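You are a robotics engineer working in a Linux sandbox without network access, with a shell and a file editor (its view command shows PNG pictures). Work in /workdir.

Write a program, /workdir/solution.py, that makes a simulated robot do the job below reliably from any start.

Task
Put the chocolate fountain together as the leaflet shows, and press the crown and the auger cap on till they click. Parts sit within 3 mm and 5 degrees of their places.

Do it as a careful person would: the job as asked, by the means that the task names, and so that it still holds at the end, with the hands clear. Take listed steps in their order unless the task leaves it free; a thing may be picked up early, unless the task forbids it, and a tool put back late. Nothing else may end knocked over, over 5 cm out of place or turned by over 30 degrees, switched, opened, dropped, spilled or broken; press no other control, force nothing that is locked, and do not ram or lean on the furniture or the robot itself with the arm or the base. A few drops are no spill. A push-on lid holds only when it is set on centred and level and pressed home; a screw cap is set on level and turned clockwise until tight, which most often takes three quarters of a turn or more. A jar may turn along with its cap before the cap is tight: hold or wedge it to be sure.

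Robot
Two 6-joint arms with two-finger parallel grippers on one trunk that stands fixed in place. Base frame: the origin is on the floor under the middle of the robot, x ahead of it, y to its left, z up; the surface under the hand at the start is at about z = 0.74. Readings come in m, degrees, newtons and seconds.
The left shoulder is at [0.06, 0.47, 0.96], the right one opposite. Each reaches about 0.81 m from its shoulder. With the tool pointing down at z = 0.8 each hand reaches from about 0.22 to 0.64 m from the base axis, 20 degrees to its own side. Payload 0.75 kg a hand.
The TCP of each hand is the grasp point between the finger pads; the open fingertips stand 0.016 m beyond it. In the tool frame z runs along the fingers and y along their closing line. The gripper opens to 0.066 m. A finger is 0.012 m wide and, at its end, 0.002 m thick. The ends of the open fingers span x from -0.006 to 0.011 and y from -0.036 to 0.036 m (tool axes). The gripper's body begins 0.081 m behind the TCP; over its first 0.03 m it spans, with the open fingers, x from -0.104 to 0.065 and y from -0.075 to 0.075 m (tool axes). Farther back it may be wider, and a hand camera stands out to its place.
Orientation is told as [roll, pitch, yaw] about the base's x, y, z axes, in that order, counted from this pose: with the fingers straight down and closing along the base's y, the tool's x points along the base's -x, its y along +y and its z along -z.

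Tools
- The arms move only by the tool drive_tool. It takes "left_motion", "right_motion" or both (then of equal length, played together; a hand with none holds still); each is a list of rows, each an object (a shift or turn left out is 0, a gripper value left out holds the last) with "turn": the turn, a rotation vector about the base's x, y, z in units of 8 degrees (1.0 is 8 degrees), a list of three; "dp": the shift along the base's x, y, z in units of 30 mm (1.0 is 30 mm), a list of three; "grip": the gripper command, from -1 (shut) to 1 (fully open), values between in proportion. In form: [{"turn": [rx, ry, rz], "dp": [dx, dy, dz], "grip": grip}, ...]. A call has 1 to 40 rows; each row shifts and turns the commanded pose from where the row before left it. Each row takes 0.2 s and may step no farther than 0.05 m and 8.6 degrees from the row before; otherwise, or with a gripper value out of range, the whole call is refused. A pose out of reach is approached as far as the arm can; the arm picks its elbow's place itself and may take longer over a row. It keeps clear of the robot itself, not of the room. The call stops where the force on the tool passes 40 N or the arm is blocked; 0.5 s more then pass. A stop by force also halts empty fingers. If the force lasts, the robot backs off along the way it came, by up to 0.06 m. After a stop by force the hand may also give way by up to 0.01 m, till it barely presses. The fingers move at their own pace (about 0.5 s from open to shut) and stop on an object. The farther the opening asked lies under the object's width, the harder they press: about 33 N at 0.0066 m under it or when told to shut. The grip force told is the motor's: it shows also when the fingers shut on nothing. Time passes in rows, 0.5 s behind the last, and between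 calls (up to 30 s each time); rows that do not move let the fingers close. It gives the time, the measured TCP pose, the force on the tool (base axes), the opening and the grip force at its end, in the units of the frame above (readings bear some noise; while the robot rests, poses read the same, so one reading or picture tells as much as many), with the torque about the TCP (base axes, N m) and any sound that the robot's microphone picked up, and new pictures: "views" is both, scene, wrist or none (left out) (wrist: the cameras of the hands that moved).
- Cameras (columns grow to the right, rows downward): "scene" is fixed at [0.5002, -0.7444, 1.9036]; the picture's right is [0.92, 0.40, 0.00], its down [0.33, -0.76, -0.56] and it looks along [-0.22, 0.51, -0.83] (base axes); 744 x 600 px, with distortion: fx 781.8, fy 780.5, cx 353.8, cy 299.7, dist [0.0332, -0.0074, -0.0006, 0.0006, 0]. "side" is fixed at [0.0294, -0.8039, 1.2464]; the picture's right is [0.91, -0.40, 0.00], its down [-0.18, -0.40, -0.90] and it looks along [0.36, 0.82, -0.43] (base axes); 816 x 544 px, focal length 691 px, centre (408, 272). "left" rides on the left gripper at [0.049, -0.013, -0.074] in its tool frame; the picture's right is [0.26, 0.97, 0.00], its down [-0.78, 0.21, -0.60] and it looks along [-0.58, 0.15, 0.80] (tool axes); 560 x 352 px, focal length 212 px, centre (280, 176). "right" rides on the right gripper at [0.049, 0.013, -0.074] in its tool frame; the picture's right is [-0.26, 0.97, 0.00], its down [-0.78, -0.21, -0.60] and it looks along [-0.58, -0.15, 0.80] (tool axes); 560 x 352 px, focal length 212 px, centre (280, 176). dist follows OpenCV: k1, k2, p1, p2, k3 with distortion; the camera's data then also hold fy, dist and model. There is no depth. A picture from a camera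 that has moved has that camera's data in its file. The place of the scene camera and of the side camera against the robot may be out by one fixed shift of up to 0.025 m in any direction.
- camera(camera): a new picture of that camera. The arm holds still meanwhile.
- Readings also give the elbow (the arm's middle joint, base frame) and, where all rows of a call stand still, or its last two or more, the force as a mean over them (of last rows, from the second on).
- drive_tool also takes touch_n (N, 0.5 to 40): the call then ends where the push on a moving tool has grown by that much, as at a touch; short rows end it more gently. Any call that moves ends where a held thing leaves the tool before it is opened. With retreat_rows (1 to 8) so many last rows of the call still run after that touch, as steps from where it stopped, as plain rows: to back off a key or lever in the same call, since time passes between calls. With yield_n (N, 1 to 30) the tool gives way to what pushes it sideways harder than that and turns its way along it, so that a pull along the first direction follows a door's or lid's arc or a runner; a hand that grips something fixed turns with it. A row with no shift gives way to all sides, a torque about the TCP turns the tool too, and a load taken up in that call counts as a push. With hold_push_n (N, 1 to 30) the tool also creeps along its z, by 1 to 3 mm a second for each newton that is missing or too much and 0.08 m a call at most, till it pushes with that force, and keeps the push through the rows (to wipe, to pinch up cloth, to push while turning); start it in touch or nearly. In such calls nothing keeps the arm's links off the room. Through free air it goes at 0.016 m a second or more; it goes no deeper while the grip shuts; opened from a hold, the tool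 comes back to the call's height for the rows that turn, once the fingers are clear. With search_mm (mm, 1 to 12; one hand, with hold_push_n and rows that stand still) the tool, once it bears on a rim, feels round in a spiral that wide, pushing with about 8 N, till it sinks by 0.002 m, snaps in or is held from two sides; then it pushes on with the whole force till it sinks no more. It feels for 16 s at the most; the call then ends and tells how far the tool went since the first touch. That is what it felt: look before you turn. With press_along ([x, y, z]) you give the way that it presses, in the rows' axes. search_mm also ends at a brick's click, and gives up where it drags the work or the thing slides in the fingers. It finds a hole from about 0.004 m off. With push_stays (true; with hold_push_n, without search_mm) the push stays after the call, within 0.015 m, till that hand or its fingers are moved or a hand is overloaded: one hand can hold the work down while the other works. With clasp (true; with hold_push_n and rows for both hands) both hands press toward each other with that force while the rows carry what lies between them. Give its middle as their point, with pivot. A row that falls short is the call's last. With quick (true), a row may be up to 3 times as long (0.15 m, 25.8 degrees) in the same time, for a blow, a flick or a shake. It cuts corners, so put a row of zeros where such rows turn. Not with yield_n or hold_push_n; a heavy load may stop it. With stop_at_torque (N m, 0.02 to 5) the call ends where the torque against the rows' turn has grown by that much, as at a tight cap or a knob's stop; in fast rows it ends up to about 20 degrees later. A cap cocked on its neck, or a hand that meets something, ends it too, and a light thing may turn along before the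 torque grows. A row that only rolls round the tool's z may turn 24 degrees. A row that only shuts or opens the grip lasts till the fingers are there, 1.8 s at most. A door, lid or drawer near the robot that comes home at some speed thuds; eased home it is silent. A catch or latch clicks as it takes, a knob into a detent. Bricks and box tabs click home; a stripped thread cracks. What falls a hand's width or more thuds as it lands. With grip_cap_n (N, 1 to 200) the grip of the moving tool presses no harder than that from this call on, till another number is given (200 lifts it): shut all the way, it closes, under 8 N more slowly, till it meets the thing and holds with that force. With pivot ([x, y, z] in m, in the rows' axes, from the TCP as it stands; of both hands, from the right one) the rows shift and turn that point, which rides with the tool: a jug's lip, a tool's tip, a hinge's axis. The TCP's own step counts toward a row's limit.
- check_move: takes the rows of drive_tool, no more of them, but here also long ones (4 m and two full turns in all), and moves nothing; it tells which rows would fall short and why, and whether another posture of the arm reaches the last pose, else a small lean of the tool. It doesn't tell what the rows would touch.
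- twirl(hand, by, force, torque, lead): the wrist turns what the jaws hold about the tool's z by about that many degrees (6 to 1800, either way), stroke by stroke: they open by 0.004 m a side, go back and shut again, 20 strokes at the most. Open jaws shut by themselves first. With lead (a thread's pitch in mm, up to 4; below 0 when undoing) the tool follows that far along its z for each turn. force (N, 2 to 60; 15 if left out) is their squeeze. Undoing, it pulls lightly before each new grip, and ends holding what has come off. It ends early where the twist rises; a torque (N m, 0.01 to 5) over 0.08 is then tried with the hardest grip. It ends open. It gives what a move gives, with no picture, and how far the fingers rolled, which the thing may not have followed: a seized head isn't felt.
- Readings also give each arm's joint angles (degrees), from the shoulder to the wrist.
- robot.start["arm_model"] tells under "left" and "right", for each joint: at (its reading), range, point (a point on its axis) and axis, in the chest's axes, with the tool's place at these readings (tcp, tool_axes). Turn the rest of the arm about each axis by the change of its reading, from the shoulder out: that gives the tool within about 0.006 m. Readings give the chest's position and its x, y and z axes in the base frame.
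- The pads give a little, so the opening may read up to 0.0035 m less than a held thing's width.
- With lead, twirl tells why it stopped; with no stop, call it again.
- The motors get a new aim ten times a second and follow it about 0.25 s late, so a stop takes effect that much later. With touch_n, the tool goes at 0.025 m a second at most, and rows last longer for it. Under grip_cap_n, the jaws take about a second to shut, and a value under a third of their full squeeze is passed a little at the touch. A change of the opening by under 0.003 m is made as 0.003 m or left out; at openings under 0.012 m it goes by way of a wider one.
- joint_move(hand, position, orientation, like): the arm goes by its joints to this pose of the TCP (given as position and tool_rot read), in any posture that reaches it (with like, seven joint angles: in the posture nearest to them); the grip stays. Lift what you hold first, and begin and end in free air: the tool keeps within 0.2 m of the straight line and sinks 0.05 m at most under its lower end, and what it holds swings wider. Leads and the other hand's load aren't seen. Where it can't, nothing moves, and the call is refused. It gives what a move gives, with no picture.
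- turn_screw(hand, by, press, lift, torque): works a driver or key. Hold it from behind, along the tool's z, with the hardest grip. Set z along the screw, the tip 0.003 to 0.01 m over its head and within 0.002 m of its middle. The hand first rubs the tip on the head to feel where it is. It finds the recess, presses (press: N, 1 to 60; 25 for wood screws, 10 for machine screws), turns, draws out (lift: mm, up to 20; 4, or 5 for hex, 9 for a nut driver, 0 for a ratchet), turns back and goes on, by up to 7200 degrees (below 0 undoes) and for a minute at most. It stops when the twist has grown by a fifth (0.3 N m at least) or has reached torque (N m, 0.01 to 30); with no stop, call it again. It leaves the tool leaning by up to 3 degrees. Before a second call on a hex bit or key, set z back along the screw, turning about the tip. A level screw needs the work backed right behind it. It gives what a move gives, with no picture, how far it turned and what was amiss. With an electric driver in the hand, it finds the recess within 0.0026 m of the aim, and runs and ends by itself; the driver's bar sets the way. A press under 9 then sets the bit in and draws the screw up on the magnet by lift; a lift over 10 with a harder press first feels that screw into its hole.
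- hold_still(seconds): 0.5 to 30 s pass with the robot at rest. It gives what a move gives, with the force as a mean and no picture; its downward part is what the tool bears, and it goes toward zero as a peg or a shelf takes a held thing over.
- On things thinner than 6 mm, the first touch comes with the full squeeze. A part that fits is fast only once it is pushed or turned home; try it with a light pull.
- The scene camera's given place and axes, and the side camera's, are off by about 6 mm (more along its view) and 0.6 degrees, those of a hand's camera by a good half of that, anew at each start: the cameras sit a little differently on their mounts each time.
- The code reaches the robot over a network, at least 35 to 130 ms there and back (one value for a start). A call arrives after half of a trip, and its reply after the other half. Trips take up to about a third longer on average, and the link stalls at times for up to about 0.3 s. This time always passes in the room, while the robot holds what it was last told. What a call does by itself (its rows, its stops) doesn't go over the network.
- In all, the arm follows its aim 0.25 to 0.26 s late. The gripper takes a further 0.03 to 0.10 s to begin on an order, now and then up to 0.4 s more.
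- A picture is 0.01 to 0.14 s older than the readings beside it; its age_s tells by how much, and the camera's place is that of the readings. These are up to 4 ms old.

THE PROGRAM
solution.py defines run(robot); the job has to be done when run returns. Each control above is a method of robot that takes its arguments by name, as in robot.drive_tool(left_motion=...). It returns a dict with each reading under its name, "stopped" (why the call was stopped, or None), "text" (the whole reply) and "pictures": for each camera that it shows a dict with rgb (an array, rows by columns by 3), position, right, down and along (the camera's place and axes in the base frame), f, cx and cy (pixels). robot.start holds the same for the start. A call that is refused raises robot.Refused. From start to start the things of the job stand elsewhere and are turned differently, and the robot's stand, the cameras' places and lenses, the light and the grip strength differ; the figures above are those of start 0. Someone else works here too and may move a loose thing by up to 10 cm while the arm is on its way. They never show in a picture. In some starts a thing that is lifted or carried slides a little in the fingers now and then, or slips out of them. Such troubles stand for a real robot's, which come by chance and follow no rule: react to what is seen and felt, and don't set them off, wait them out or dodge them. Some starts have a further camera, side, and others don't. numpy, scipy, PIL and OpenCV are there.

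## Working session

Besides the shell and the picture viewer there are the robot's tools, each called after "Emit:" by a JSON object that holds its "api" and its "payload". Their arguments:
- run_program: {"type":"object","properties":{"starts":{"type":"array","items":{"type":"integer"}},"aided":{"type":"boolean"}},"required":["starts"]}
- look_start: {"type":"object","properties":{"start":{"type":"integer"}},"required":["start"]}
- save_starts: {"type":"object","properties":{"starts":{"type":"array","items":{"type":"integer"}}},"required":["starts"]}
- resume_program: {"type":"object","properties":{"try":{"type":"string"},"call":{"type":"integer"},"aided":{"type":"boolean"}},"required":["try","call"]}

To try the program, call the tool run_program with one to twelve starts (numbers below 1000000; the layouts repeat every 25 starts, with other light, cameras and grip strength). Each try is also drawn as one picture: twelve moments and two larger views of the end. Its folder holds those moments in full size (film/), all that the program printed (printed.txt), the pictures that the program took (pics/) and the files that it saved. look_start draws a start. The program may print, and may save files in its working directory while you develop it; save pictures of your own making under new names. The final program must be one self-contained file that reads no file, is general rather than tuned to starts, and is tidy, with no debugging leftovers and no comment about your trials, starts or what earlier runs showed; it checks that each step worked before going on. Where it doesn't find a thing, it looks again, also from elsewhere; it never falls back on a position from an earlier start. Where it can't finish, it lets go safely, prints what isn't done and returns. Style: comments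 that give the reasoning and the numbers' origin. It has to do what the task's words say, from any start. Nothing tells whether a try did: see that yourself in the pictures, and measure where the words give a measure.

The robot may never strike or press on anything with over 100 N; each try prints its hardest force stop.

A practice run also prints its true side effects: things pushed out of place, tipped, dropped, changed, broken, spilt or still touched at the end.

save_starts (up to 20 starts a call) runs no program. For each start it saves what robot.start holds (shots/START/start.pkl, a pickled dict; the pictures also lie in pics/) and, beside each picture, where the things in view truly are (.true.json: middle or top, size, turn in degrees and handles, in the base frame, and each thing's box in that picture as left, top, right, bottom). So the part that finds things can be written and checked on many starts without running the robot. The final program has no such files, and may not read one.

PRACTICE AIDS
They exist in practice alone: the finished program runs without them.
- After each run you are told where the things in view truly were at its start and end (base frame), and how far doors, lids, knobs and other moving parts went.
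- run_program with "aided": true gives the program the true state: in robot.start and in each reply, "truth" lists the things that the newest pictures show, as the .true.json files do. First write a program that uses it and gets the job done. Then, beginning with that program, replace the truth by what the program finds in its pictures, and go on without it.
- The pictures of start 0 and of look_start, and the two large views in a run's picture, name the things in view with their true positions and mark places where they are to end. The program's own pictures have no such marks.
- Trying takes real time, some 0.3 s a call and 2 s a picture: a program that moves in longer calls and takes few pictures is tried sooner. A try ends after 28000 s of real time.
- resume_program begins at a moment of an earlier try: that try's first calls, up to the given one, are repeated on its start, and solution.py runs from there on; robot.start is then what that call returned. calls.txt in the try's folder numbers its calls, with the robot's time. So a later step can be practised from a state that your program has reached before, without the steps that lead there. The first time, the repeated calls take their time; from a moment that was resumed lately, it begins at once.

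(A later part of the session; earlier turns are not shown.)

```bash
cd /workdir; cat src/b_fit.py src/c_model.py
```

```text
# ---------------------------------------------------------------------------
# Fitting shapes to pictures
# ---------------------------------------------------------------------------

class Frame:
    """A pose relative to a parent frame (or the world) that a fit may move.

    `spread` says how far: six standard deviations (shift, then turn, in the
    parent's axes) or their covariance.  Without it the frame stays as it is.
    """

    def __init__(self, R=None, t=(0, 0, 0), parent=None, spread=None, shape=None):
        self.R = np.eye(3) if R is None else np.array(R, float)
        self.t = np.array(t, float)
        self.parent, self.shape = parent, shape
        self.expect(spread)

    def expect(self, spread):
        """Take the present pose as the expected one."""
        self.R0, self.t0, self.cov = self.R.copy(), self.t.copy(), None
        if spread is not None:
            spread = np.asarray(spread, float)
            self.cov = np.diag(spread ** 2) if spread.ndim == 1 else spread

    def offset(self):
        return np.r_[self.t - self.t0, rotvec(self.R @ self.R0.T)]

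    def world(self):
        if self.parent is None:
            return self.R, self.t
        R, t = self.parent.world()
        return R @ self.R, R @ self.t + t

    def chain(self):
        return [self] + (self.parent.chain() if self.parent else [])


class Turned:
    """A solid of revolution about z.

    The profile lists (radius, height) in mm, up the outside and down the
    inside.  A third entry of 0 marks a corner that shows no line of its own.
    """

    def __init__(self, profile):
        self.rz = np.array([p[:2] for p in profile], float) * MM
        self.sharp = np.array([len(p) < 3 for p in profile])
        self.side = np.diff(self.rz, axis=0)
        self.normal = unit(np.c_[self.side[:, 1], -self.side[:, 0]])
        self.radius, self.height = self.rz.max(axis=0)
        self.middle, self.bound = self.height / 2 * UP, np.hypot(self.radius, self.height / 2)

    def edges(self, eye, step):
        """Points and tangents of the rims and outlines that face the eye, and their place on the profile."""
        rho, bearing = np.hypot(eye[0], eye[1]), np.arctan2(eye[1], eye[0])
        r, z = self.rz.T
        last = len(self.side) - 1
        count = np.where(r > 0, np.clip(2 * np.pi * r / step, 12, 140), 0).astype(int)
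        corner = np.repeat(np.arange(len(r)), count)
        phi = np.concatenate([np.arange(n) * 2 * np.pi / max(n, 1) for n in count])
        to_eye = np.c_[rho * np.cos(phi) - r[corner], eye[2] - z[corner]]
        before = (self.normal[np.clip(corner - 1, 0, last)] * to_eye).sum(1) > 0
        after = (self.normal[np.clip(corner, 0, last)] * to_eye).sum(1) > 0
        keep = (before != after) | (self.sharp[corner] & before)
        rims = keep.sum()
        where, phi = [corner[keep].astype(float)], [phi[keep]]
        for i, (n_r, n_z) in enumerate(self.normal):
            if n_r > 0.05:
                grazing = (r[i] - n_z / n_r * (eye[2] - z[i])) / max(rho, 1e-6)
                if abs(grazing) < 1:
                    n = int(np.clip(np.linalg.norm(self.side[i]) / step, 1, 40))
                    where.append(np.tile(i + (np.arange(n) + 0.5) / n, 2))
                    phi.append(np.repeat([np.arccos(grazing), -np.arccos(grazing)], n))
        where, phi = np.concatenate(where), np.concatenate(phi) + bearing
        index = np.arange(len(r))
        c, s, radius = np.cos(phi), np.sin(phi), np.interp(where, index, r)
        points = np.c_[radius * c, radius * s, np.interp(where, index, z)]
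        side = self.side[np.minimum(where.astype(int), last)]
        tangents = unit(np.c_[side[:, 0] * c, side[:, 0] * s, side[:, 1]])
        tangents[:rims] = np.c_[-s, c, 0 * c][:rims]
        return points, tangents, where

    def hides(self, eye, points, margin=1.5 * MM):
        """Whether the way from the eye to each point meets the surface."""
        ray = points - eye
        end = (1 - margin / np.linalg.norm(ray, axis=1))[:, None]
        n_r, n_z = self.normal.T
        k0 = (self.normal * self.rz[:-1]).sum(1) - n_z * eye[2]
        k1 = -n_z * ray[:, 2:]
        flat_a, flat_b = (ray[:, :2] ** 2).sum(1)[:, None], (ray[:, :2] @ eye[:2])[:, None]
        flat_c = eye[:2] @ eye[:2]
        a = n_r ** 2 * flat_a - k1 ** 2
        b = n_r ** 2 * flat_b - k0 * k1
        disc = b * b - a * (n_r ** 2 * flat_c - k0 ** 2)
        disc = np.where(abs(n_r) < 1e-9, 0, disc)
        root = np.sqrt(np.maximum(disc, 0))
        a = np.where(abs(a) < 1e-18, 1e-18, a)
        hit = np.zeros(len(points), bool)
        for s in ((-b - root) / a, (-b + root) / a):
            d_r = np.sqrt(np.maximum(flat_c + s * (2 * flat_b + s * flat_a), 0)) - self.rz[:-1, 0]
            d_z = eye[2] + s * ray[:, 2:] - self.rz[:-1, 1]
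            along = (d_r * self.side[:, 0] + d_z * self.side[:, 1]) / (self.side ** 2).sum(1)
            on_cone = abs(d_r * n_r + d_z * n_z) < 1e-5
            hit |= ((disc >= 0) & (s > 0) & (s < end) & (along >= 0) & (along <= 1) & on_cone).any(1)
        return hit


class Screw(Turned):
    """A turned core with a thin right-handed flight round it: its radius, first and last height, pitch (mm)."""

    THICKNESS = 1.6 * MM

    def __init__(self, profile, radius, low, high, pitch):
        super().__init__(profile)
        self.radius, self.low, self.high, self.pitch = np.multiply([radius, low, high, pitch], MM)

    def edges(self, eye, step):
        points, tangents, where = super().edges(eye, step)
        turns = (self.high - self.low) / self.pitch
        share = np.linspace(0, turns, int(turns * np.clip(2 * np.pi * self.radius / step, 10, 40)))
        c, s, z = np.cos(2 * np.pi * share), np.sin(2 * np.pi * share), self.low + self.pitch * share
        # Of the rim's two edges the one that stands out against what lies behind is taken.
        rim = np.c_[self.radius * c, self.radius * s, z]
        outward = np.sign(((eye - rim)[:, :2] * rim[:, :2]).sum(1))
        rim[:, 2] -= outward * np.sign(eye[2] - z) * self.THICKNESS / 2
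        along = unit(np.c_[-s, c, 0 * z + self.pitch / (2 * np.pi * self.radius)])
        return np.vstack([points, rim]), np.vstack([tangents, along]), np.r_[where, -1 - share]

    def hides(self, eye, points, margin=1.5 * MM):
        ray = points - eye
        a, b = (ray[:, :2] ** 2).sum(1) + 1e-12, ray[:, :2] @ eye[:2]
        root = np.sqrt(np.maximum(b * b - a * (eye[:2] @ eye[:2] - self.radius ** 2), 0))
        end = 1 - 2 * margin / np.linalg.norm(ray, axis=1)
        enter, leave = np.clip((-b - root) / a, 0, end), np.clip((-b + root) / a, 0, end)
        way = eye + np.linspace(enter, leave, 5)[..., None] * ray
        turn = np.unwrap(np.arctan2(way[..., 1], way[..., 0]), axis=0) / (2 * np.pi)
        layer = np.floor((way[..., 2] - self.low) / self.pitch - turn)
        within = (way[1:, :, 2] + way[:-1, :, 2] > 2 * self.low) & (way[1:, :, 2] + way[:-1, :, 2] < 2 * self.high)
        return super().hides(eye, points, margin) | ((layer[1:] != layer[:-1]) & within).any(0)


class Block:
    """A convex solid that hides what lies behind it, with some straight edges to fit."""

    def __init__(self, corners, lines=()):
        self.corners = np.array(corners, float) * MM
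        self.planes = ConvexHull(self.corners).equations
        self.middle = self.corners.mean(0)
        self.bound = np.linalg.norm(self.corners - self.middle, axis=1).max()
        self.lines = np.array(lines, float).reshape(-1, 2, 3) * MM

    def edges(self, eye, step):
        points, tangents, where = [np.zeros((0, 3))], [np.zeros((0, 3))], [np.zeros(0)]
        for i, (a, b) in enumerate(self.lines):
            share = np.linspace(0.12, 0.88, int(np.clip(np.linalg.norm(b - a) / step, 8, 30)))
            points.append(a + share[:, None] * (b - a))
            tangents.append(np.tile(unit(b - a), (len(share), 1)))
            where.append(i + share)
        return np.vstack(points), np.vstack(tangents), np.concatenate(where)

    def hides(self, eye, points, margin=0.5 * MM):
        """Whether the way from the eye to each point passes within the margin of the solid."""
        outside = self.planes[:, :3] @ eye + self.planes[:, 3] - margin
        rate = (points - eye) @ self.planes[:, :3].T
        cross = -outside / np.where(abs(rate) < 1e-12, 1e-12, rate)
        enter = np.where(rate < 0, cross, 0).max(1)
        leave = np.where(rate >= 0, cross, 1).min(1)
        return np.maximum(enter, 0) < np.minimum(leave, 1)


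class View:
    """A picture and the frame of its camera (x right, y down, z along the view)."""

    def __init__(self, picture, frame=None):
        self.rgb = np.asarray(picture["rgb"], np.float32) / 255
        self.focal = np.array([picture["f"], picture.get("fy", picture["f"])], float)
        self.centre = np.array([picture["cx"], picture["cy"]], float) - 0.5   # pixel centres are whole numbers
        self.dist = picture.get("dist")
        axes = np.array([picture[k] for k in ("right", "down", "along")], float).T
        self.frame = frame or Frame(Rotation.from_matrix(axes).as_matrix(), picture["position"])
        self.size = np.array(self.rgb.shape[1::-1])
        self.fingers, self.cache = [], {}

    def project(self, points):
        """Pixels of world points; what is behind the camera lands far outside."""
        R, t = self.frame.world()
        local = (points - t) @ R
        xy = local[..., :2] / np.maximum(local[..., 2:], 1e-3)
        if self.dist is not None:
            square = np.minimum((xy ** 2).sum(-1, keepdims=True), 1)
            xy = xy * (1 + square * (self.dist[0] + square * self.dist[1]))
        return np.where(local[..., 2:] > 0.01, xy * self.focal + self.centre, -1e4)

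    def inside(self, pixels, border=2):
        return ((pixels >= border) & (pixels <= self.size - 1 - border)).all(-1)

    def sample(self, pixels, image=None):
        """Colours (or the values of another image of this size) at an array of pixels."""
        image = self.rgb if image is None else image
        flat = np.asarray(pixels, np.float32).reshape(-1, 2)
        grid = np.resize(flat, (len(flat) // 1024 + 1, 1024, 2))
        values = cv2.remap(image, grid, None, cv2.INTER_LINEAR, borderMode=cv2.BORDER_REPLICATE)
        return values.reshape((-1,) + image.shape[2:])[:len(flat)].reshape(pixels.shape[:-1] + image.shape[2:])

    def gradients(self, blur):
        """Products of the colour gradients (xx, xy, yy), relative to the brightness."""
        if blur not in self.cache:
            smooth = cv2.GaussianBlur(self.rgb, (0, 0), blur)
            level = 0.25 + smooth.mean(2, keepdims=True)
            x, y = (cv2.Sobel(smooth, -1, i, 1 - i, scale=1 / 8) / level for i in (1, 0))
            self.cache[blur] = np.dstack([(x * x).mean(2), (x * y).mean(2), (y * y).mean(2)])
        return self.cache[blur]

    def clear(self, points, bodies=()):
        """Which of these points neither the bodies nor the camera's own fingers hide."""
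        eye = self.frame.world()[1]
        rays, seen = unit(points - eye), np.ones(len(points), bool)
        for body in self.fingers + list(bodies):
            R, t = body.world()
            middle = t + R @ body.shape.middle - eye
            near = seen & (middle @ middle - (rays @ middle) ** 2 < (body.shape.bound + MM) ** 2)
            if near.any():
                seen[near] = ~body.shape.hides(R.T @ (eye - t), (points[near] - t) @ R)
        return seen

    def outline(self, body, others, spacing=3.0):
        """The edge points of a body that this view shows: world points, pixels, pixel normals, places."""
        R, t = body.world()
        eye = self.frame.world()[1]
        step = spacing * np.linalg.norm(eye - t) / self.focal[0]
        points, tangents, where = body.shape.edges(R.T @ (eye - t), step)
        points, tangents = points @ R.T + t, tangents @ R.T
        keep = self.inside(self.project(points), 3)
        others = [other for other in others if other is not body or isinstance(body.shape, Turned)]
        keep[keep] = self.clear(points[keep], others)
        points, pixels = points[keep], self.project(points[keep])
        along = unit(self.project(points + 1e-5 * tangents[keep]) - pixels + 1e-12)
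        return points, pixels, np.c_[along[:, 1], -along[:, 0]], where[keep]

    def contrast(self, pixels, normals, reach):
        """How fast the colour changes across each edge, every half pixel from -reach to reach."""
        offsets = np.arange(-2 * reach - 5, 2 * reach + 6) / 2
        lines = pixels[:, None] + offsets[:, None] * normals[:, None]
        sideways = 1.2 * np.c_[-normals[:, 1], normals[:, 0]][:, None]
        colour = sum(self.sample(lines + k * sideways) for k in (-1, 0, 1)) / 3
        slope = (3 * (colour[:, 4:-2] - colour[:, 2:-4]) + 2.5 * (colour[:, 5:-1] - colour[:, 1:-5])
                 + (colour[:, 6:] - colour[:, :-6])) / 11
        # Relative to the brightness, so that edges in the shade count as much as those in the light.
        level = 0.25 + colour.mean(axis=(1, 2))[:, None]
        return offsets[3:-3], np.sqrt((slope ** 2).mean(2)) / level

    def nearest_edges(self, pixels, normals, reach):
        """For each point the offset of the likeliest picture edge, and how clear it is (0 to 1)."""
        offsets, contrast = self.contrast(pixels, normals, int(np.ceil(reach)))
        before, middle, after = contrast[:, :-2], contrast[:, 1:-1], contrast[:, 2:]
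        peak = (middle >= before) & (middle > after)
        merit = peak * np.sqrt(middle) * np.exp(-(offsets[1:-1] / reach) ** 2)
        best = np.arange(len(pixels)), merit.argmax(1)
        a, b, c = before[best], middle[best], after[best]
        offset = offsets[1:-1][best[1]] + 0.25 * (a - c) / np.minimum(a - 2 * b + c, -1e-9) * peak[best]
        # Grain and wood figure stay under 0.012; from 0.04 on an edge is beyond doubt.
        return offset, peak[best] * np.clip((b - 0.012) / 0.028, 0, 1)


def best_shift(views, body, others, shifts, blur=1.2):
    """The one of these world shifts that lays the body's edges best on the views' edges, and how well."""
    total, count = np.zeros(len(shifts)), 0
    for view in views:
        points, _, normals, _ = view.outline(body, [body] + list(others), spacing=4.0)
        if len(points):
            pixels = view.project(points + shifts[:, None])
            xx, xy, yy = np.moveaxis(view.sample(pixels, view.gradients(blur)), -1, 0)
            n_x, n_y = normals.T
            across = np.sqrt(np.maximum(xx * n_x ** 2 + 2 * xy * n_x * n_y + yy * n_y ** 2, 0))
            along = np.sqrt(np.maximum(xx + yy - across ** 2, 0))
            clear = np.maximum(across - 1.5 * along, 0)   # an edge that runs another way doesn't count
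            total += (view.inside(pixels) * clear / (clear + 0.04 / blur)).sum(1)
            count += len(points)
    best = total.argmax()
    return shifts[best], total[best] / max(count, 1)


def lattice(*axes):
    """All combinations of steps along some axes, each given as (direction, half width, step)."""
    shifts = np.zeros((1, 3))
    for direction, half, step in axes:
        n = int(round(half / step))
        shifts = (shifts[:, None] + np.outer(np.arange(-n, n + 1) * step, direction)).reshape(-1, 3)
    return shifts


class Fit:
    """Moves the free frames until the bodies' edges lie on the edges in the views.

    `reaches` are the search widths in pixels, from coarse to fine; `blocks`
    are further bodies that only hide things.  `tied` names frames that err
    together, with their joint covariance.
    """

    PIXEL_NOISE = 1.0   # neighbouring points share their errors, so more than one point's own scatter
    DEPTH_DOUBT = 0.03  # a body's size in a picture tells its distance no better than this share

    def __init__(self, views, bodies, blocks=(), reaches=(6, 4, 3, 2, 1.5, 1.5), tied=((), np.eye(0))):
        self.views, self.bodies, self.blocks = views, list(bodies), list(blocks)
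        self.free, spreads = list(tied[0]), [tied[1]]
        for frame in [f for end in self.bodies + [v.frame for v in views] for f in end.chain()]:
            if frame.cov is not None and frame not in self.free:
                self.free.append(frame)
                spreads.append(frame.cov)
        self.prior = np.linalg.inv(block_diag(*spreads))
        self.farther = {}   # by view and body: the share by which the body looks farther off than it is
        for reach in reaches:
            self.match(reach)
            self.solve(reach)

    def match(self, reach):
        self.matches = []
        for view in self.views:
            for body in self.bodies:
                points, pixels, normals, where = view.outline(body, self.bodies + self.blocks)
                if len(points):
                    R, t = body.world()
                    ray = t + R @ body.shape.middle - view.frame.world()[1]
                    pixels = view.project(points + self.farther.setdefault((view, body), 0.0) * ray)
                    offset, clear = view.nearest_edges(pixels, normals, reach)
                    self.matches.append(dict(view=view, body=body, points=points, pixels=pixels, normals=normals,
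                                             where=where, ray=ray, offset=offset, clear=clear))

    def jacobian(self, match):
        """Pixels that each edge point moves along its normal per unit of each free pose value, and of depth."""
        view, points = match["view"], match["points"]
        R, t = view.frame.world()
        local, n = (points - t) @ R, match["normals"] * view.focal
        slope = np.c_[n, -(n * local[:, :2]).sum(1) / local[:, 2]] / local[:, 2:] @ R.T
        match["slope"] = slope
        J = np.zeros((len(points), 6 * len(self.free)))
        for i, frame in enumerate(self.free):
            sign = (frame in match["body"].chain()) - (frame in view.frame.chain())
            if sign:
                axes = frame.parent.world()[0] if frame.parent else np.eye(3)
                J[:, 6 * i:6 * i + 6] = sign * np.c_[slope @ axes, np.cross(points - frame.world()[1], slope) @ axes]
        return J, slope @ match["ray"]

    def solve(self, reach):
        """One Gauss-Newton step in which far-off points count for less and less."""
        n, pairs = 6 * len(self.free), [(m["view"], m["body"]) for m in self.matches]
        prior = block_diag(self.prior, np.eye(len(pairs)) / self.DEPTH_DOUBT ** 2)
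        pull = -prior @ np.concatenate([f.offset() for f in self.free] + [[self.farther[p] for p in pairs]])
        offset = np.concatenate([[]] + [m["offset"] for m in self.matches])
        clear = np.concatenate([[]] + [m["clear"] for m in self.matches])
        ends = np.cumsum([0] + [len(m["offset"]) for m in self.matches])
        J, step = np.zeros((len(offset), len(pull))), np.zeros(len(pull))
        for i, m in enumerate(self.matches):
            J[ends[i]:ends[i + 1], :n], J[ends[i]:ends[i + 1], n + i] = self.jacobian(m)
        for width in (0.7, 0.45, 0.3, 0.3):
            weight = clear / (1 + ((offset - J @ step) / (width * reach)) ** 2) ** 2 / self.PIXEL_NOISE ** 2
            normal = prior + J.T @ (weight[:, None] * J)
            step = np.linalg.solve(normal, pull + J.T @ (weight * offset))
        self.cov, rest = np.linalg.inv(normal)[:n, :n], offset - J @ step
        for i, m in enumerate(self.matches):
            m["rest"] = rest[ends[i]:ends[i + 1]]
            self.farther[pairs[i]] += step[n + i]
        for i, frame in enumerate(self.free):
            frame.t = frame.t + step[6 * i:6 * i + 3]
            frame.R = rot(step[6 * i + 3:6 * i + 6]) @ frame.R

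    def spread(self, frame):
        i = 6 * self.free.index(frame)
        return self.cov[i:i + 6, i:i + 6]

    def support(self, bodies=None):
        """How many edge points found their edge, and their share of those in view."""
        chosen = [m for m in self.matches if m["body"] in (bodies or self.bodies)]
        found = sum((m["clear"] * np.exp(-(m["rest"] / 0.8) ** 2)).sum() for m in chosen)
        return found, found / max(1, sum(len(m["rest"]) for m in chosen))


# ---------------------------------------------------------------------------
# The hands and the parts (mm, measured from close pictures)
# ---------------------------------------------------------------------------

SIDE = {"left": -1, "right": 1}

# The finger on the tool's +y side, shut.  Its three straight outlines (the tip
# and the two flanks) tell where the hand's camera sits against the fingers.
FINGER_LINES = np.array([[[9.58, 0, 15.66], [0.54, -0.16, 15.41]],
                         [[-1.1, -0.1, 15.64], [-25.38, 6.61, -51.6]],
                         [[8.15, 2.18, 16.69], [17.81, 22.43, -30.63]]])
FINGER_BLADE = [[9.6, 0, 15.7], [-1.1, 0, 15.7], [8.6, 2.3, 16.3], [-1, 2.3, 16], [-28, 7.4, -59],
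                [17.8, 22.5, -30.6], [18, 4.6, -30.6], [-21, 30, -55], [20, 7.4, -59], [20, 35, -59]]
FINGER_KNUCKLE = [[x, y, z] for y in (6, 36)
                  for x, z in ((18, -35), (27, -45), (28, -54), (21, -60), (21, -85), (-20, -85), (-20, -58))]
FINGER_BLOCKS = {s: (Block(np.multiply(FINGER_BLADE, [1, s, 1]), FINGER_LINES * [1, s, 1]),
                     Block(np.multiply(FINGER_KNUCKLE, [1, s, 1]))) for s in (-1, 1)}


def fingers(tool, opening):
    """The two blades and the two knuckles of a hand at this opening."""
    return [Frame(t=[0, s * opening / 2, 0], parent=tool, shape=FINGER_BLOCKS[s][i]) for i in (0, 1) for s in (-1, 1)]


def tier(bore, *dome):
    """A steel dome with a collar, from its bore and the dome's outline from the rim up."""
    return Turned([(bore, 0, 0), (dome[0], 0), *[(*corner, 0) for corner in dome[1:]],
                   (22.9, 16.1), (22.9, 30), (bore, 30), (bore, 0, 0)])


# Black parts look about 0.2 mm smaller all round than they are.
SHAPES = {
    "base": Turned([(0, 8), (63.2, 8), (61.5, 58, 0), (57, 69.3, 0), (71.6, 69.3), (77.4, 83.4, 0), (81, 90),
                    (75.9, 90), (70, 72.2), (14.5, 66.1), (14.5, 76), (12.5, 78), (3.9, 78), (3.9, 101, 0),
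                    (2.9, 102, 0), (0, 102)]),
    "bearing": Turned([(4.6, 0), (13.45, 0), (13.45, 8), (4.6, 8), (4.6, 0)]),
    "auger": Screw([(0, 0), (13.5, 0), (13.5, 18.5), (6.35, 18.5, 0), (6.35, 142.5), (2.9, 142.5, 0), (2.9, 178, 0),
                    (0, 178)], radius=13.25, low=18.15, high=134, pitch=16.94),
    "tower": Turned([(15, 0, 0), (21.9, 0), (21.9, 39.5), (18.1, 39.5), (18.1, 165.5, 0), (15.9, 168, 0), (15, 168),
                     (15, 0, 0)]),
    "large tier": tier(18.4, 56, (54.4, 5.6), (47.4, 11.3), (35.3, 15.2)),
    "medium tier": tier(18.5, 46, (44.5, 6.4), (39.7, 11.5), (31.7, 15.6)),
    "small tier": tier(18.6, 36, (35.2, 6.2), (32.2, 11.8), (28, 15.6)),
    "spacer": Turned([(18.6, 0.6), (23, 0.6), (23, 12), (18.6, 12), (18.6, 0.6)]),
    "crown": Turned([(0, 0), (22.55, 0), (22.55, 13.2, 0), (26.95, 22), (25.4, 22, 0), (21.15, 14.1), (3.75, 14.1),
                     (3.75, 11, 0)]),
    "cap": Turned([(0, 0.2), (8.8, 0.2), (8.8, 15.2, 0), (5.85, 19.8), (0, 19.8)]),
}
```

```bash
cd /workdir; cat src/e_see.py src/f_room.py src/g_plan.py
```

```text
# ---------------------------------------------------------------------------
# Finding the parts on the table
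# ---------------------------------------------------------------------------

TABLE = 0.74
WOOD, PLAIN, DARK, RED, BLUE = range(5)

# What is seen round a standing part: (colour, radius, height) of some rings, in mm.
MARKS = {
    "base": [(PLAIN, 40, 70), (PLAIN, 72, 85), (RED, 45, 30)],
    "bearing": [(BLUE, 9, 8), (WOOD, 22, 0)],
    "auger": [(PLAIN, 5, 12), (PLAIN, 5, 45), (WOOD, 22, 0), (WOOD, 30, 0), (WOOD, 40, 0), (WOOD, 25, 30)],
    "tower": [(DARK, 8, 168), (PLAIN, 20, 40), (WOOD, 36, 0)],
    "large tier": [(PLAIN, 28, 15), (PLAIN, 45, 15), (WOOD, 66, 0)],
    "medium tier": [(PLAIN, 28, 15), (PLAIN, 37, 15), (WOOD, 56, 0)],
    "small tier": [(PLAIN, 21, 30), (PLAIN, 28, 15), (WOOD, 46, 0)],
    "spacer": [(DARK, 21, 8), (WOOD, 5, 0), (WOOD, 33, 0)],
    "crown": [(RED, 12, 15), (RED, 22, 15), (WOOD, 40, 0)],
    "cap": [(DARK, 3, 8), (DARK, 3, 15), (WOOD, 20, 0)],
}
ON_TABLE = [5 * MM, 5 * MM, 0.02 * MM, 0.01 * DEG, 0.01 * DEG, 0.01 * DEG]


def ramp(value, low, high):
    return np.clip((value - low) / (high - low), 0, 1)


def colours(view):
    """For each pixel how much it looks like each colour, and last whether the fingers leave it free."""
    if "colours" not in view.cache:
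        logs = np.log(cv2.GaussianBlur(view.rgb, (0, 0), 0.7) + 0.04)
        # Ratios of the channels hardly change with the light; the wood's own show the camera's cast.
        warm, pale, level = logs[..., 0] - logs[..., 1], logs[..., 1] - logs[..., 2], logs.mean(2)
        woody = (warm > 0.08) & (warm < 0.45) & (pale > 0.17) & (pale < 0.6)
        usual = [np.median(a[woody]) if woody.mean() > 0.02 else b for a, b in ((warm, .21), (pale, .3), (level, -.6))]
        warm, pale, level = warm - usual[0], pale - usual[1], level - usual[2]
        other = ramp(np.hypot(warm, pale), 0.1, 0.24)
        red, blue = ramp(warm - pale, 0.35, 0.7), ramp(-warm - pale, 0.8, 1.2)
        dark = ramp(-level, 0.35, 0.8) * (1 - red) * (1 - blue)
        columns, rows = np.meshgrid(*[np.arange(2, n, 4) for n in view.size])
        R, eye = view.frame.world()
        rays = np.c_[(np.c_[columns.ravel(), rows.ravel()] - view.centre) / view.focal, np.ones(rows.size)]
        free = cv2.erode(view.clear(eye + rays @ R.T).reshape(rows.shape).astype(np.float32), None)
        view.cache["colours"] = np.dstack([(1 - other) * (1 - dark), other * (1 - red) * (1 - blue) * (1 - dark), dark,
                                           red, blue, cv2.resize(free, tuple(view.size))]).astype(np.float32)
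    return view.cache["colours"]


class Chart:
    """Top-down maps of the colours that the views see at some heights over a stretch of the table."""

    CELL = 2.5 * MM

    def __init__(self, views, low, high):
        self.views, self.layers = views, {}
        self.grid = np.stack(np.meshgrid(*[np.arange(a, b, self.CELL) for a, b in zip(low, high)], indexing="ij"), -1)

    def layer(self, height):
        if height not in self.layers:
            points = np.dstack([self.grid, np.full(self.grid.shape[:2], TABLE + height * MM)])
            total, weights = 0, 1e-2
            for view in self.views:
                pixels, way = view.project(points), points - view.frame.world()[1]
                seen = view.sample(pixels, colours(view)[..., :3]), view.sample(pixels, colours(view)[..., 3:])
                # Near and steep views show the most and are hidden the least.
                weight = seen[1][..., 2] * view.inside(pixels) * way[..., 2] ** 2 / (way ** 2).sum(-1) ** 2
                total, weights = total + weight[..., None] * np.dstack(seen), weights + weight
            self.layers[height] = (total / weights[..., None]).astype(np.float32)
        return self.layers[height]

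    def bare(self, radius):
        """Places 20 mm apart where there is nothing but wood within this radius."""
        size = 2 * int(radius / self.CELL) + 1
        wood = cv2.erode(cv2.blur(self.layer(0)[..., WOOD], (5, 5)), np.ones((size, size), np.uint8))
        return [np.r_[place, TABLE] for place in self.grid[::8, ::8][wood[::8, ::8] > 0.5]]

    def candidates(self, name, count, taken=()):
        """The places, clear of the bodies `taken`, whose colours suit the part best."""
        score = np.ones(self.grid.shape[:2])
        for body in taken:
            away = np.linalg.norm(self.grid - body.world()[1][:2], axis=-1)
            score *= away > body.shape.radius + 0.5 * SHAPES[name].radius
        for colour, radius, height in MARKS[name]:
            steps = np.arange(-int(radius * MM / self.CELL) - 2, int(radius * MM / self.CELL) + 3)
            ring = np.exp(-(np.hypot(*np.meshgrid(steps, steps)) - radius * MM / self.CELL) ** 2)
            score = score * np.maximum(cv2.filter2D(self.layer(height)[..., colour], -1, ring / ring.sum()), 0)
        score = score ** (1 / len(MARKS[name]))
        found = []
        while len(found) < count and score.max() > 0.1:
            place = self.grid.reshape(-1, 2)[score.argmax()]
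            found.append(np.r_[place, TABLE])
            score = score * (np.linalg.norm(self.grid - place, axis=-1) > 1.2 * SHAPES[name].radius + 5 * MM)
        return found


def standing(name, place, spread=ON_TABLE):
    """A frame for a part that stands on the table; only the auger's turn about its axis shows."""
    body = Frame(t=place, shape=SHAPES[name], spread=np.r_[spread[:5], 0.5 if name == "auger" else spread[5]])
    body.name = name
    return body


def facing(views, body, count):
    """The views that show a body largest."""
    def worth(view):
        points = body.t + np.outer([0.1, 0.5, 0.9], UP * body.shape.height)
        share = (view.inside(view.project(points)) & view.clear(points)).mean()
        return share / np.linalg.norm(points[1] - view.frame.world()[1]) ** 2
    return sorted((view for view in views if worth(view) > 0), key=worth, reverse=True)[:count]


def align(views, body, others, shifts, blur=1.2):
    """Shift a body, and turn it if it is the auger, to where its edges fit best.  Gives how well."""
    start, tried = body.R, []
    for turn in np.arange(0, 360, 60 if isinstance(body.shape, Screw) else 360) * DEG:
        body.R = start @ rot_z(turn)
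        tried.append((*best_shift(views, body, others, shifts, blur), body.R))
    shift, score, body.R = max(tried, key=lambda t: t[1])
    body.t, body.R0 = body.t + shift, body.R0 @ start.T @ body.R
    return score


def across(half, step):
    return lattice(([1, 0, 0], half, step), ([0, 1, 0], half, step))


def sighting(views, name, place, others, within):
    """A part standing near this place, fitted to the views.  Its `merit` is the share of its edges that they show."""
    body = standing(name, place)
    views = facing(views, body, 5)
    align(views, body, others, across(within, max(1.5 * MM, within / 10)))
    body.expect(body.cov)
    fit = Fit(views, [body], others, (3, 2, 1.5))
    found, share = fit.support()
    body.merit = share * found / (found + 6)   # a few points may match by chance
    return body


def apart(a, b):
    """The gap between two parts on the table."""
    return np.linalg.norm((a.world()[1] - b.world()[1])[:2]) - a.shape.radius - b.shape.radius


class Calibration(Fit):
    """A fit in which the hands' poses err as the joints' offsets do: one step of a Kalman filter.

    `scatter` is how far each view's pose may be off beyond that (shift, turn).
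    """

    def __init__(self, views, base, bodies, blocks, reaches, scatter):
        self.rig = views[0].arm.rig
        self.H = np.zeros((6 * len(views) + 6, 15))
        self.H[-6:-3, 12:] = np.eye(3)
        for i, view in enumerate(views):
            j = 6 * self.rig.arms.index(view.arm)
            view.tool.R0, view.tool.t0, J = forward(view.arm.shoulder, view.read + view.arm.offset)
            self.H[6 * i:6 * i + 6, j:j + 6] = J
        noise = np.r_[np.tile(np.repeat(scatter, 3), len(views)), [0.01 * MM] * 3, [0.01 * DEG] * 3]
        self.expected = self.H @ self.rig.doubt @ self.H.T + np.diag(noise ** 2)
        super().__init__(views, bodies, blocks, reaches, ([view.tool for view in views] + [base], self.expected))

    def accept(self):
        """Take over what the fit has shown of the offsets and the base."""
        n = len(self.expected)
        gain = self.rig.doubt @ self.H.T @ np.linalg.inv(self.expected)
        change = gain @ np.concatenate([frame.offset() for frame in self.free[:n // 6]])
        self.rig.doubt = self.rig.doubt - gain @ (self.expected - self.cov[:n, :n]) @ gain.T
        for arm, more in zip(self.rig.arms, change[:12].reshape(2, 6)):
            arm.offset = arm.offset + more
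        self.free[n // 6 - 1].expect(None)


FAR_VIEWS, NEAR_VIEWS = (0.7 * MM, 0.25 * DEG), (0.12 * MM, 0.06 * DEG)
WORK_AREA = (0.15, -0.62), (0.66, 0.56)   # as far as the hands can work


def find_base(views, base, mounted, guesses, doubt):
    """Put the base where the views show it, and shift them, by up to `doubt` (rad), till they agree on it."""
    tried = []
    for base.t in guesses + Chart(views, *WORK_AREA).candidates("base", 10):
        tried.append((align(facing(views, base, 8), base, mounted, across(24 * MM, 4 * MM), blur=3.0), base.t))
    if not tried:
        return False
    base.t = max(tried, key=lambda t: t[0])[1]
    base.expect(ON_TABLE)
    for view in facing(views, base, len(views)):
        R = view.frame.world()[0]
        shifts = np.linalg.norm(base.t - view.tool.t) * lattice((R[:, 0], doubt, 0.006), (R[:, 1], doubt, 0.006))
        shift, score = best_shift([view], base, mounted, shifts)
        view.tool.t = view.tool.t - shift * (score > 0.27)
    return Calibration(views, base, [base] + mounted, [], (6, 5, 4, 3, 2, 2), FAR_VIEWS).support()[1] > 0.3


def find_parts(views, names, known, least=0.3):
    """The named parts as far as the views show them; no two get the same place."""
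    chart, wanted, found = Chart(views, *WORK_AREA), list(names), []
    for count in (3, 15):
        seen = [sighting(views, name, place, known + found, 5 * MM + 0.2 * SHAPES[name].radius)
                for name in SHAPES if name in wanted for place in chart.candidates(name, count, known + found)]
        for body in sorted(seen, key=lambda body: -body.merit):
            if body.name in wanted and body.merit > least and all(apart(body, b) > -8 * MM for b in found + known):
                wanted.remove(body.name)
                found.append(body)
    return found


# ---------------------------------------------------------------------------
# Room for the hands
# ---------------------------------------------------------------------------

def skin(corners, spacing):
    """Points on the surface of the convex solid with these corners (mm)."""
    corners, points = np.array(corners, float), {}
    for a, b, c in corners[ConvexHull(corners).simplices]:
        n = int(max(np.linalg.norm([a - b, b - c, c - a], axis=1)) / spacing) + 1
        for i, j in zip(*np.triu_indices(n + 1)):
            point = a + i / n * (b - a) + (n - j) / n * (c - a)
            points.setdefault(tuple(np.round(point / spacing)), point)
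    return np.vstack([corners, list(points.values())]) * MM


def box(x, y, z):
    return [[a, b, c] for a in x for b in y for c in z]


FINGER_SKIN = np.vstack([skin(FINGER_BLADE, 8), skin(FINGER_KNUCKLE, 14)])
# The fingers' rail, the housings on either side of it, and the motors up to the wrist.
BODY_SKIN = np.vstack([skin(box((-30, 30), (-75, 75), (-81, -115)), 14),
                       skin(box((-104, -30), (-28, 28), (-96, -150)), 12),
                       skin(box((30, 65), (-25, 25), (-81, -111)), 14),
                       skin(box((-40, 40), (-45, 45), (-115, -240)), 22)])
DISTANCES = {}


def distances(shape):
    """The distance from a part in mm, tabled by radius and by height from 100 mm under its foot."""
    if shape not in DISTANCES:
        free = np.ones((400, 200), np.uint8)
        cv2.fillPoly(free, [np.round(shape.rz / MM + [0, 100]).astype(np.int32)], 0)
        if isinstance(shape, Screw):
            free[100:100 + round(shape.high / MM), :round(shape.radius / MM) + 1] = 0
        DISTANCES[shape] = cv2.distanceTransform(free, cv2.DIST_L2, cv2.DIST_MASK_PRECISE)
    return DISTANCES[shape]


def distance(points, bodies):
    """The least distance of the points from these bodies; anything over 0.1 m counts as that."""
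    least = 0.1
    for body in bodies:
        R, t = body.world()
        local = (points - t) @ R / MM
        radius, height = np.hypot(local[:, 0], local[:, 1]) + 0.5, local[:, 2] + 100.5
        near = (radius < 200) & (height >= 0) & (height < 400)
        if near.any():
            gap = distances(body.shape)[height[near].astype(int), radius[near].astype(int)].min() * MM
            # A tall part that stands free falls at a touch, so it gets a wider berth.
            least = min(least, gap - 4 * MM * (body.parent is None and body.shape.height > 0.15))
    return least


def hull_points(body):
    """Points round a part, in its parent's frame."""
    turns = np.arange(12) * 30 * DEG
    heights = np.linspace(0, body.shape.height, 2 + int(body.shape.height / 0.02))
    ring = body.shape.radius * np.c_[np.cos(turns), np.sin(turns), 0 * turns]
    return (ring + heights[:, None, None] * UP).reshape(-1, 3) @ body.R.T + body.t


def sweep(arm, path, opening, load=None):
    """Points along a path of joint angles: on the fingertips and the load, the shanks, the body, in the forearm."""
    finger = FINGER_SKIN + [0, opening / 2, 0]
    finger = np.vstack([finger, finger * [1, -1, 1]])
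    at_tip = finger[:, 2] > -8 * MM
    tips = np.vstack([finger[at_tip]] + ([hull_points(load)] if load else []))
    poses = [forward(arm.shoulder, q)[:2] for q in path]
    forearm = [np.linspace(arm.shoulder + rot_z(q[0]) @ rot_y(q[1]) @ UPPER_ARM, t - HAND * R[:, 2], 12)
               for q, (R, t) in zip(path, poses)]
    return [np.vstack([points @ R.T + t for R, t in poses])
            for points in (tips, finger[~at_tip], BODY_SKIN)] + [np.vstack(forearm)]


class Room:
    """What stands on the table, and how far a hand stays from it."""

    LEAFLET_TOP, CLUTTER_TOP = TABLE + 0.27, TABLE + 0.19
    PLATFORM = 0.17, 0.835   # front edge and top of the plate that the arms stand on

    def __init__(self):
        self.base, self.mounted, self.loose, self.bare = standing("base", TABLE * UP), [], [], []
        # Leaflets stand behind the parts and other things beside them, so no more is taken
        # to be free than the parts themselves show: how far back and how far out, right and left.
        self.back, self.out = np.zeros(2), np.zeros(2)

    def widen(self):
        self.back = np.maximum(self.back, self.base.t[0] + self.base.shape.radius + 12 * MM)
        for body in self.loose:
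            side = int(body.t[1] > 0)
            self.back[side] = max(self.back[side], body.t[0] + body.shape.radius + 18 * MM)
            self.out[side] = max(self.out[side], abs(body.t[1]))

    def take_off(self, body):
        """Count a part on the fountain as a loose one, so that it is fetched and fitted again."""
        body.parent, body.R, body.t = None, *body.world()
        self.loose.append(body)

    def fountain(self):
        return [self.base] + self.mounted

    def bodies(self):
        return self.fountain() + self.loose

    def bounds(self, points):
        """The least distance of the points from the leaflets, the things beside them and the platform."""
        x, y, z = points.T
        # The right leaflet leans away from the robot, the left one towards it.
        right = np.maximum((self.back[0] - x) * 0.85 + (z - TABLE) * 0.5, y - 0.02)
        left = np.maximum(self.back[1] - x, -0.02 - y)
        leaflets = np.maximum(np.minimum(left, right), z - self.LEAFLET_TOP)
        side = (y > 0).astype(int)
        clutter = np.max([self.back[side] - 0.05 - x, self.out[side] + 0.07 - abs(y), z - self.CLUTTER_TOP], axis=0)
        return min(leaflets.min(), clutter.min(), np.maximum(x - self.PLATFORM[0], z - self.PLATFORM[1]).min())

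    def clearance(self, arm, path, opening, load=None, held=None, touched=()):
        """The least gap round a hand and its load along a path of joint angles.

        The fingers may touch the body that they are to hold (`held`) and the
        table; their tips may also touch the bodies that are `touched`.
        """
        tips, shanks, body, forearm = sweep(arm, path, opening, load)
        others = [b for b in self.bodies() if b is not held]
        return min(distance(tips, [b for b in others if b not in touched]), distance(shanks, others),
                   distance(body, self.bodies()), distance(forearm, self.bodies()) - 0.04,
                   self.bounds(np.vstack([tips, shanks, body])), body[:, 2].min() - TABLE + 4 * MM)

    def route(self, arm, start, end, point, opening, load=None):
        """Joint angles from one (place, attitude) up, across and down to another, and their clearance up there."""
        best = None, -1
        lowest = max(start[0][2], end[0][2])
        for z in np.arange(lowest, max(lowest + MM, 1.15), 0.025):
            up, down = ascent(arm, *start, z, point), ascent(arm, *end, z, point)
            stops = up + down[::-1]
            legs = [arm.line(a, b, point) for a, b in zip(stops, stops[1:])]
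            if up and down and all(good for _, good in legs[1:]):
                clearance = self.clearance(arm, sum((path for path, _ in legs[1:-1]), []), opening, load)
                if clearance > best[1] + MM:
                    best = sum((path for path, _ in legs), []), clearance
            if best[1] > 25 * MM:
                break
        return best


def ascent(arm, place, attitude, z, point):
    """Stops from a pose up to a height and out of its yaw; the last stretch slants if the arm is too near or far."""
    ahead, away = attitude * [1, 1, 0], (place - arm.shoulder)[:2]
    # The wrist can be raised furthest about 0.33 m from the shoulder.
    easy = np.r_[arm.shoulder[:2] + unit(away) * (0.33 + HAND * np.sin(attitude[0])), z]
    for low in np.linspace(z, place[2], 2 + int((z - place[2]) / 0.02)):
        top = np.r_[place[:2], low]
        if arm.line((top, attitude), (top, ahead), point)[1]:
            return [(place, attitude), (top, attitude), (top, ahead)] + [(easy, ahead)] * int(low < z)
    return []


# ---------------------------------------------------------------------------
# The steps, and how each part is taken
# ---------------------------------------------------------------------------

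# The leaflet's order.  Heights of the part's foot over the table, in mm, from the parts' sizes: where it comes
# to rest, what it has to pass over, and where its bore meets its guide (the part of that step, else the base).
Step = namedtuple("Step", "name seat over mouth guide")
STEPS = [Step("bearing", 78, 102, 102, None), Step("auger", 86, 102, 102, None), Step("tower", 66, 264, 220, 1),
         Step("large tier", 106, 264, 234, 2), Step("spacer", 136, 264, 234, 2), Step("medium tier", 148, 264, 234, 2),
         Step("spacer", 178, 264, 234, 2), Step("small tier", 190, 264, 234, 2),
         Step("crown", 225.7, 264, 253, 1), Step("cap", 253, 264, 264, 1)]

# Where each part is gripped: its width there and the heights that suit (mm), and the hand's best tilt (degrees).
# The hand leans so that it passes beside the tower, and so that its camera sees the part's foot.
Hold = namedtuple("Hold", "width heights tilt")
HOLDS = {"bearing": Hold(27, [8], 30), "auger": Hold(27, [100, 120], 40), "tower": Hold(36, [90, 110], 45),
         "large tier": Hold(46, [25], 48), "medium tier": Hold(46, [25], 40), "small tier": Hold(46, [25], 40),
         "spacer": Hold(46, [8.5], 40), "crown": Hold(52, [20], 35), "cap": Hold(18, [15], 35)}

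# What is pressed home: at what height over its foot and with what opening (mm), with what part of the fingers,
# at what tilts.  The fingertips stand in the crown's cup on either side of the shaft.  The cap has so much play that
# it would tip under them and miss its catch, so the fingers' flat underside is laid on it.
Press = namedtuple("Press", "height opening point tilts")
PRESSES = {"crown": Press(14.1, 20, TIP, range(25, 71, 5)), "cap": Press(20, 4, FLANK, [80])}

# Gaps round the hand.  It comes within about 3 mm of where it is meant to go.
AMPLE, ENOUGH, LEAST = 12 * MM, 7 * MM, 3 * MM
HOVER = 45 * MM   # the hand looks again from this far before it closes in
YAWS = [0] + [side * yaw for yaw in range(15, 151, 15) for side in (1, -1)]


def open_for(name):
    return min(WIDEST, (HOLDS[name].width + 18) * MM)


class Grasp:
    """A way to take a part, or to set it down: the arm, how high up the fingers close, and the hand's attitude."""

    def __init__(self, arm, body, height, attitude, awkward=0.0):
        self.arm, self.body, self.height, self.attitude, self.clearance = arm, body, height, attitude, -1
        self.joints, self.within = backward(arm.shoulder, self.place(), attitude, PAD)
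        # How much another grasp is to be preferred, counted in degrees of tilt from the best one.
        self.awkward = (awkward + abs(attitude[0] / DEG - HOLDS[body.name].tilt) + 0.3 * abs(attitude[2] / DEG)
                        + 20 * straight([self.joints], 10 * DEG))

    def place(self):
        return self.body.t + self.height * self.body.R[:, 2]

    def hover(self):
        return self.place() - HOVER * forward(self.arm.shoulder, self.joints)[0][:, 2]

    def try_out(self, room, beat):
        """Find the least gap while the hand comes down, closes in and goes up, unless it can't beat a given one."""
        place, opening, turned = self.place(), open_for(self.body.name), self.attitude
        if self.within and room.clearance(self.arm, [self.joints], opening, held=self.body) > beat:
            hover, z, ahead = self.hover(), max(1.03, place[2]), turned * [1, 1, 0]
            over, top = np.r_[hover[:2], z], np.r_[place[:2], z]
            stops = [(over, ahead), (over, turned), (hover, turned), (place, turned), (top, turned), (top, ahead)]
            legs = [self.arm.line(a, b, PAD, 0.03) for a, b in zip(stops, stops[1:])]
            if all(good for _, good in legs):
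                self.clearance = room.clearance(self.arm, sum((path for path, _ in legs), []), opening, held=self.body)


def best_grasp(room, bodies, holds):
    """The handiest grasp with ample room, else the roomiest, else None.

    `holds` lists (arm, height, tilt, how awkward that is later on).
    """
    grasps = [Grasp(arm, body, height, np.array([tilt, 0, yaw * DEG]), awkward)
              for body in bodies for arm, height, tilt, awkward in holds for yaw in YAWS]
    best = None
    for grasp in sorted(grasps, key=lambda g: g.awkward):
        beat = max(gap_of(best) + MM, LEAST)
        grasp.try_out(room, beat)
        if grasp.clearance > beat:
            best = grasp
        if gap_of(best) >= AMPLE:
            break
    return best


def gap_of(grasp):
    return grasp.clearance if grasp else 0.0


def grasp_for(room, arms, step):
    """The best grasp with which this step's part can be taken, and also lowered onto its seat and let go."""
    hold, holds = HOLDS[step.name], []
    for arm, height, tilt in product(arms, hold.heights, np.radians(range(hold.tilt - 25, hold.tilt + 26, 5))):
        top, mouth, seat = ((room.base.t + (z + height) * MM * UP, (tilt, 0, 0))
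                            for z in (step.over + 18, step.mouth - 10, step.seat))
        (upper, good), (lower, also_good) = arm.line(top, mouth, PAD, 0.03), arm.line(mouth, seat, PAD, 0.03)
        # The arm must still reach if the part pivots a little and needs steeper fingers to be upright.
        if (good and also_good and backward(arm.shoulder, top[0], (tilt - 6 * DEG, 0, 0), PAD)[1]
                and room.clearance(arm, upper + lower, hold.width * MM, touched=room.fountain()) > ENOUGH
                and room.clearance(arm, lower[-1:], open_for(step.name), touched=room.fountain()) > ENOUGH):
            # The fine moves at the mouth suffer most from a straight wrist.
            holds.append((arm, height * MM, tilt, 30 * straight(upper[-1:], 14 * DEG) + 12 * straight(lower, 9 * DEG)))
    return best_grasp(room, [body for body in room.loose if body.name == step.name], holds)


def free_spots(room, body):
    """Bare places among the parts where there is most room for this one."""
    def gap(spot):
        moved = standing(body.name, spot)
        return min([0.07, room.bounds(hull_points(moved)) + 0.02]
                   + [apart(moved, other) - other.shape.height / 8 for other in room.bodies() if other is not body])

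    spots = [spot for spot in room.bare if abs(spot[1]) <= room.out[int(spot[1] > 0)]
             and spot[0] > room.PLATFORM[0] + 0.07 and np.linalg.norm(spot - body.t) > 0.03 and gap(spot) > 0.025]
    chosen = []
    for spot in sorted(spots, key=lambda spot: 0.05 * np.linalg.norm(spot - body.t) - gap(spot)):
        if all(np.linalg.norm(spot - other) > 0.035 for other in chosen):
            chosen.append(spot)
    return chosen[:12]


def way_out(room, arms, step, beat):
    """Two grasps that move the step's part, or one that is in its way, so that the step has more room; or None."""
    wanted, best = [body for body in room.loose if body.name == step.name], None
    for body in sorted(room.loose, key=lambda body: min(apart(body, other) for other in wanted))[:4]:
        hold, start = HOLDS[body.name], body.t
        own = next(later for later in STEPS[len(room.mounted):] if later.name == body.name)
        take = best_grasp(room, [body], [(arm, height * MM, tilt * DEG, 0) for arm in arms for height in hold.heights
                                         for tilt in range(0, hold.tilt + 16, 10)])
        for spot in free_spots(room, body) if gap_of(take) > beat else []:
            body.t = spot
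            put = best_grasp(room, [body], [(take.arm, take.height, take.attitude[0], 0)])
            gap = min(take.clearance, gap_of(put), AMPLE)
            for later in {step, own}:
                if gap > beat:
                    gap = min(gap, gap_of(grasp_for(room, arms, later)))
            body.t = start
            if gap > beat:
                put.body = standing(body.name, spot)
                beat, best = gap, (take, put)
            if beat >= min(AMPLE, take.clearance):
                break
        if beat >= AMPLE:
            break
    return best
```

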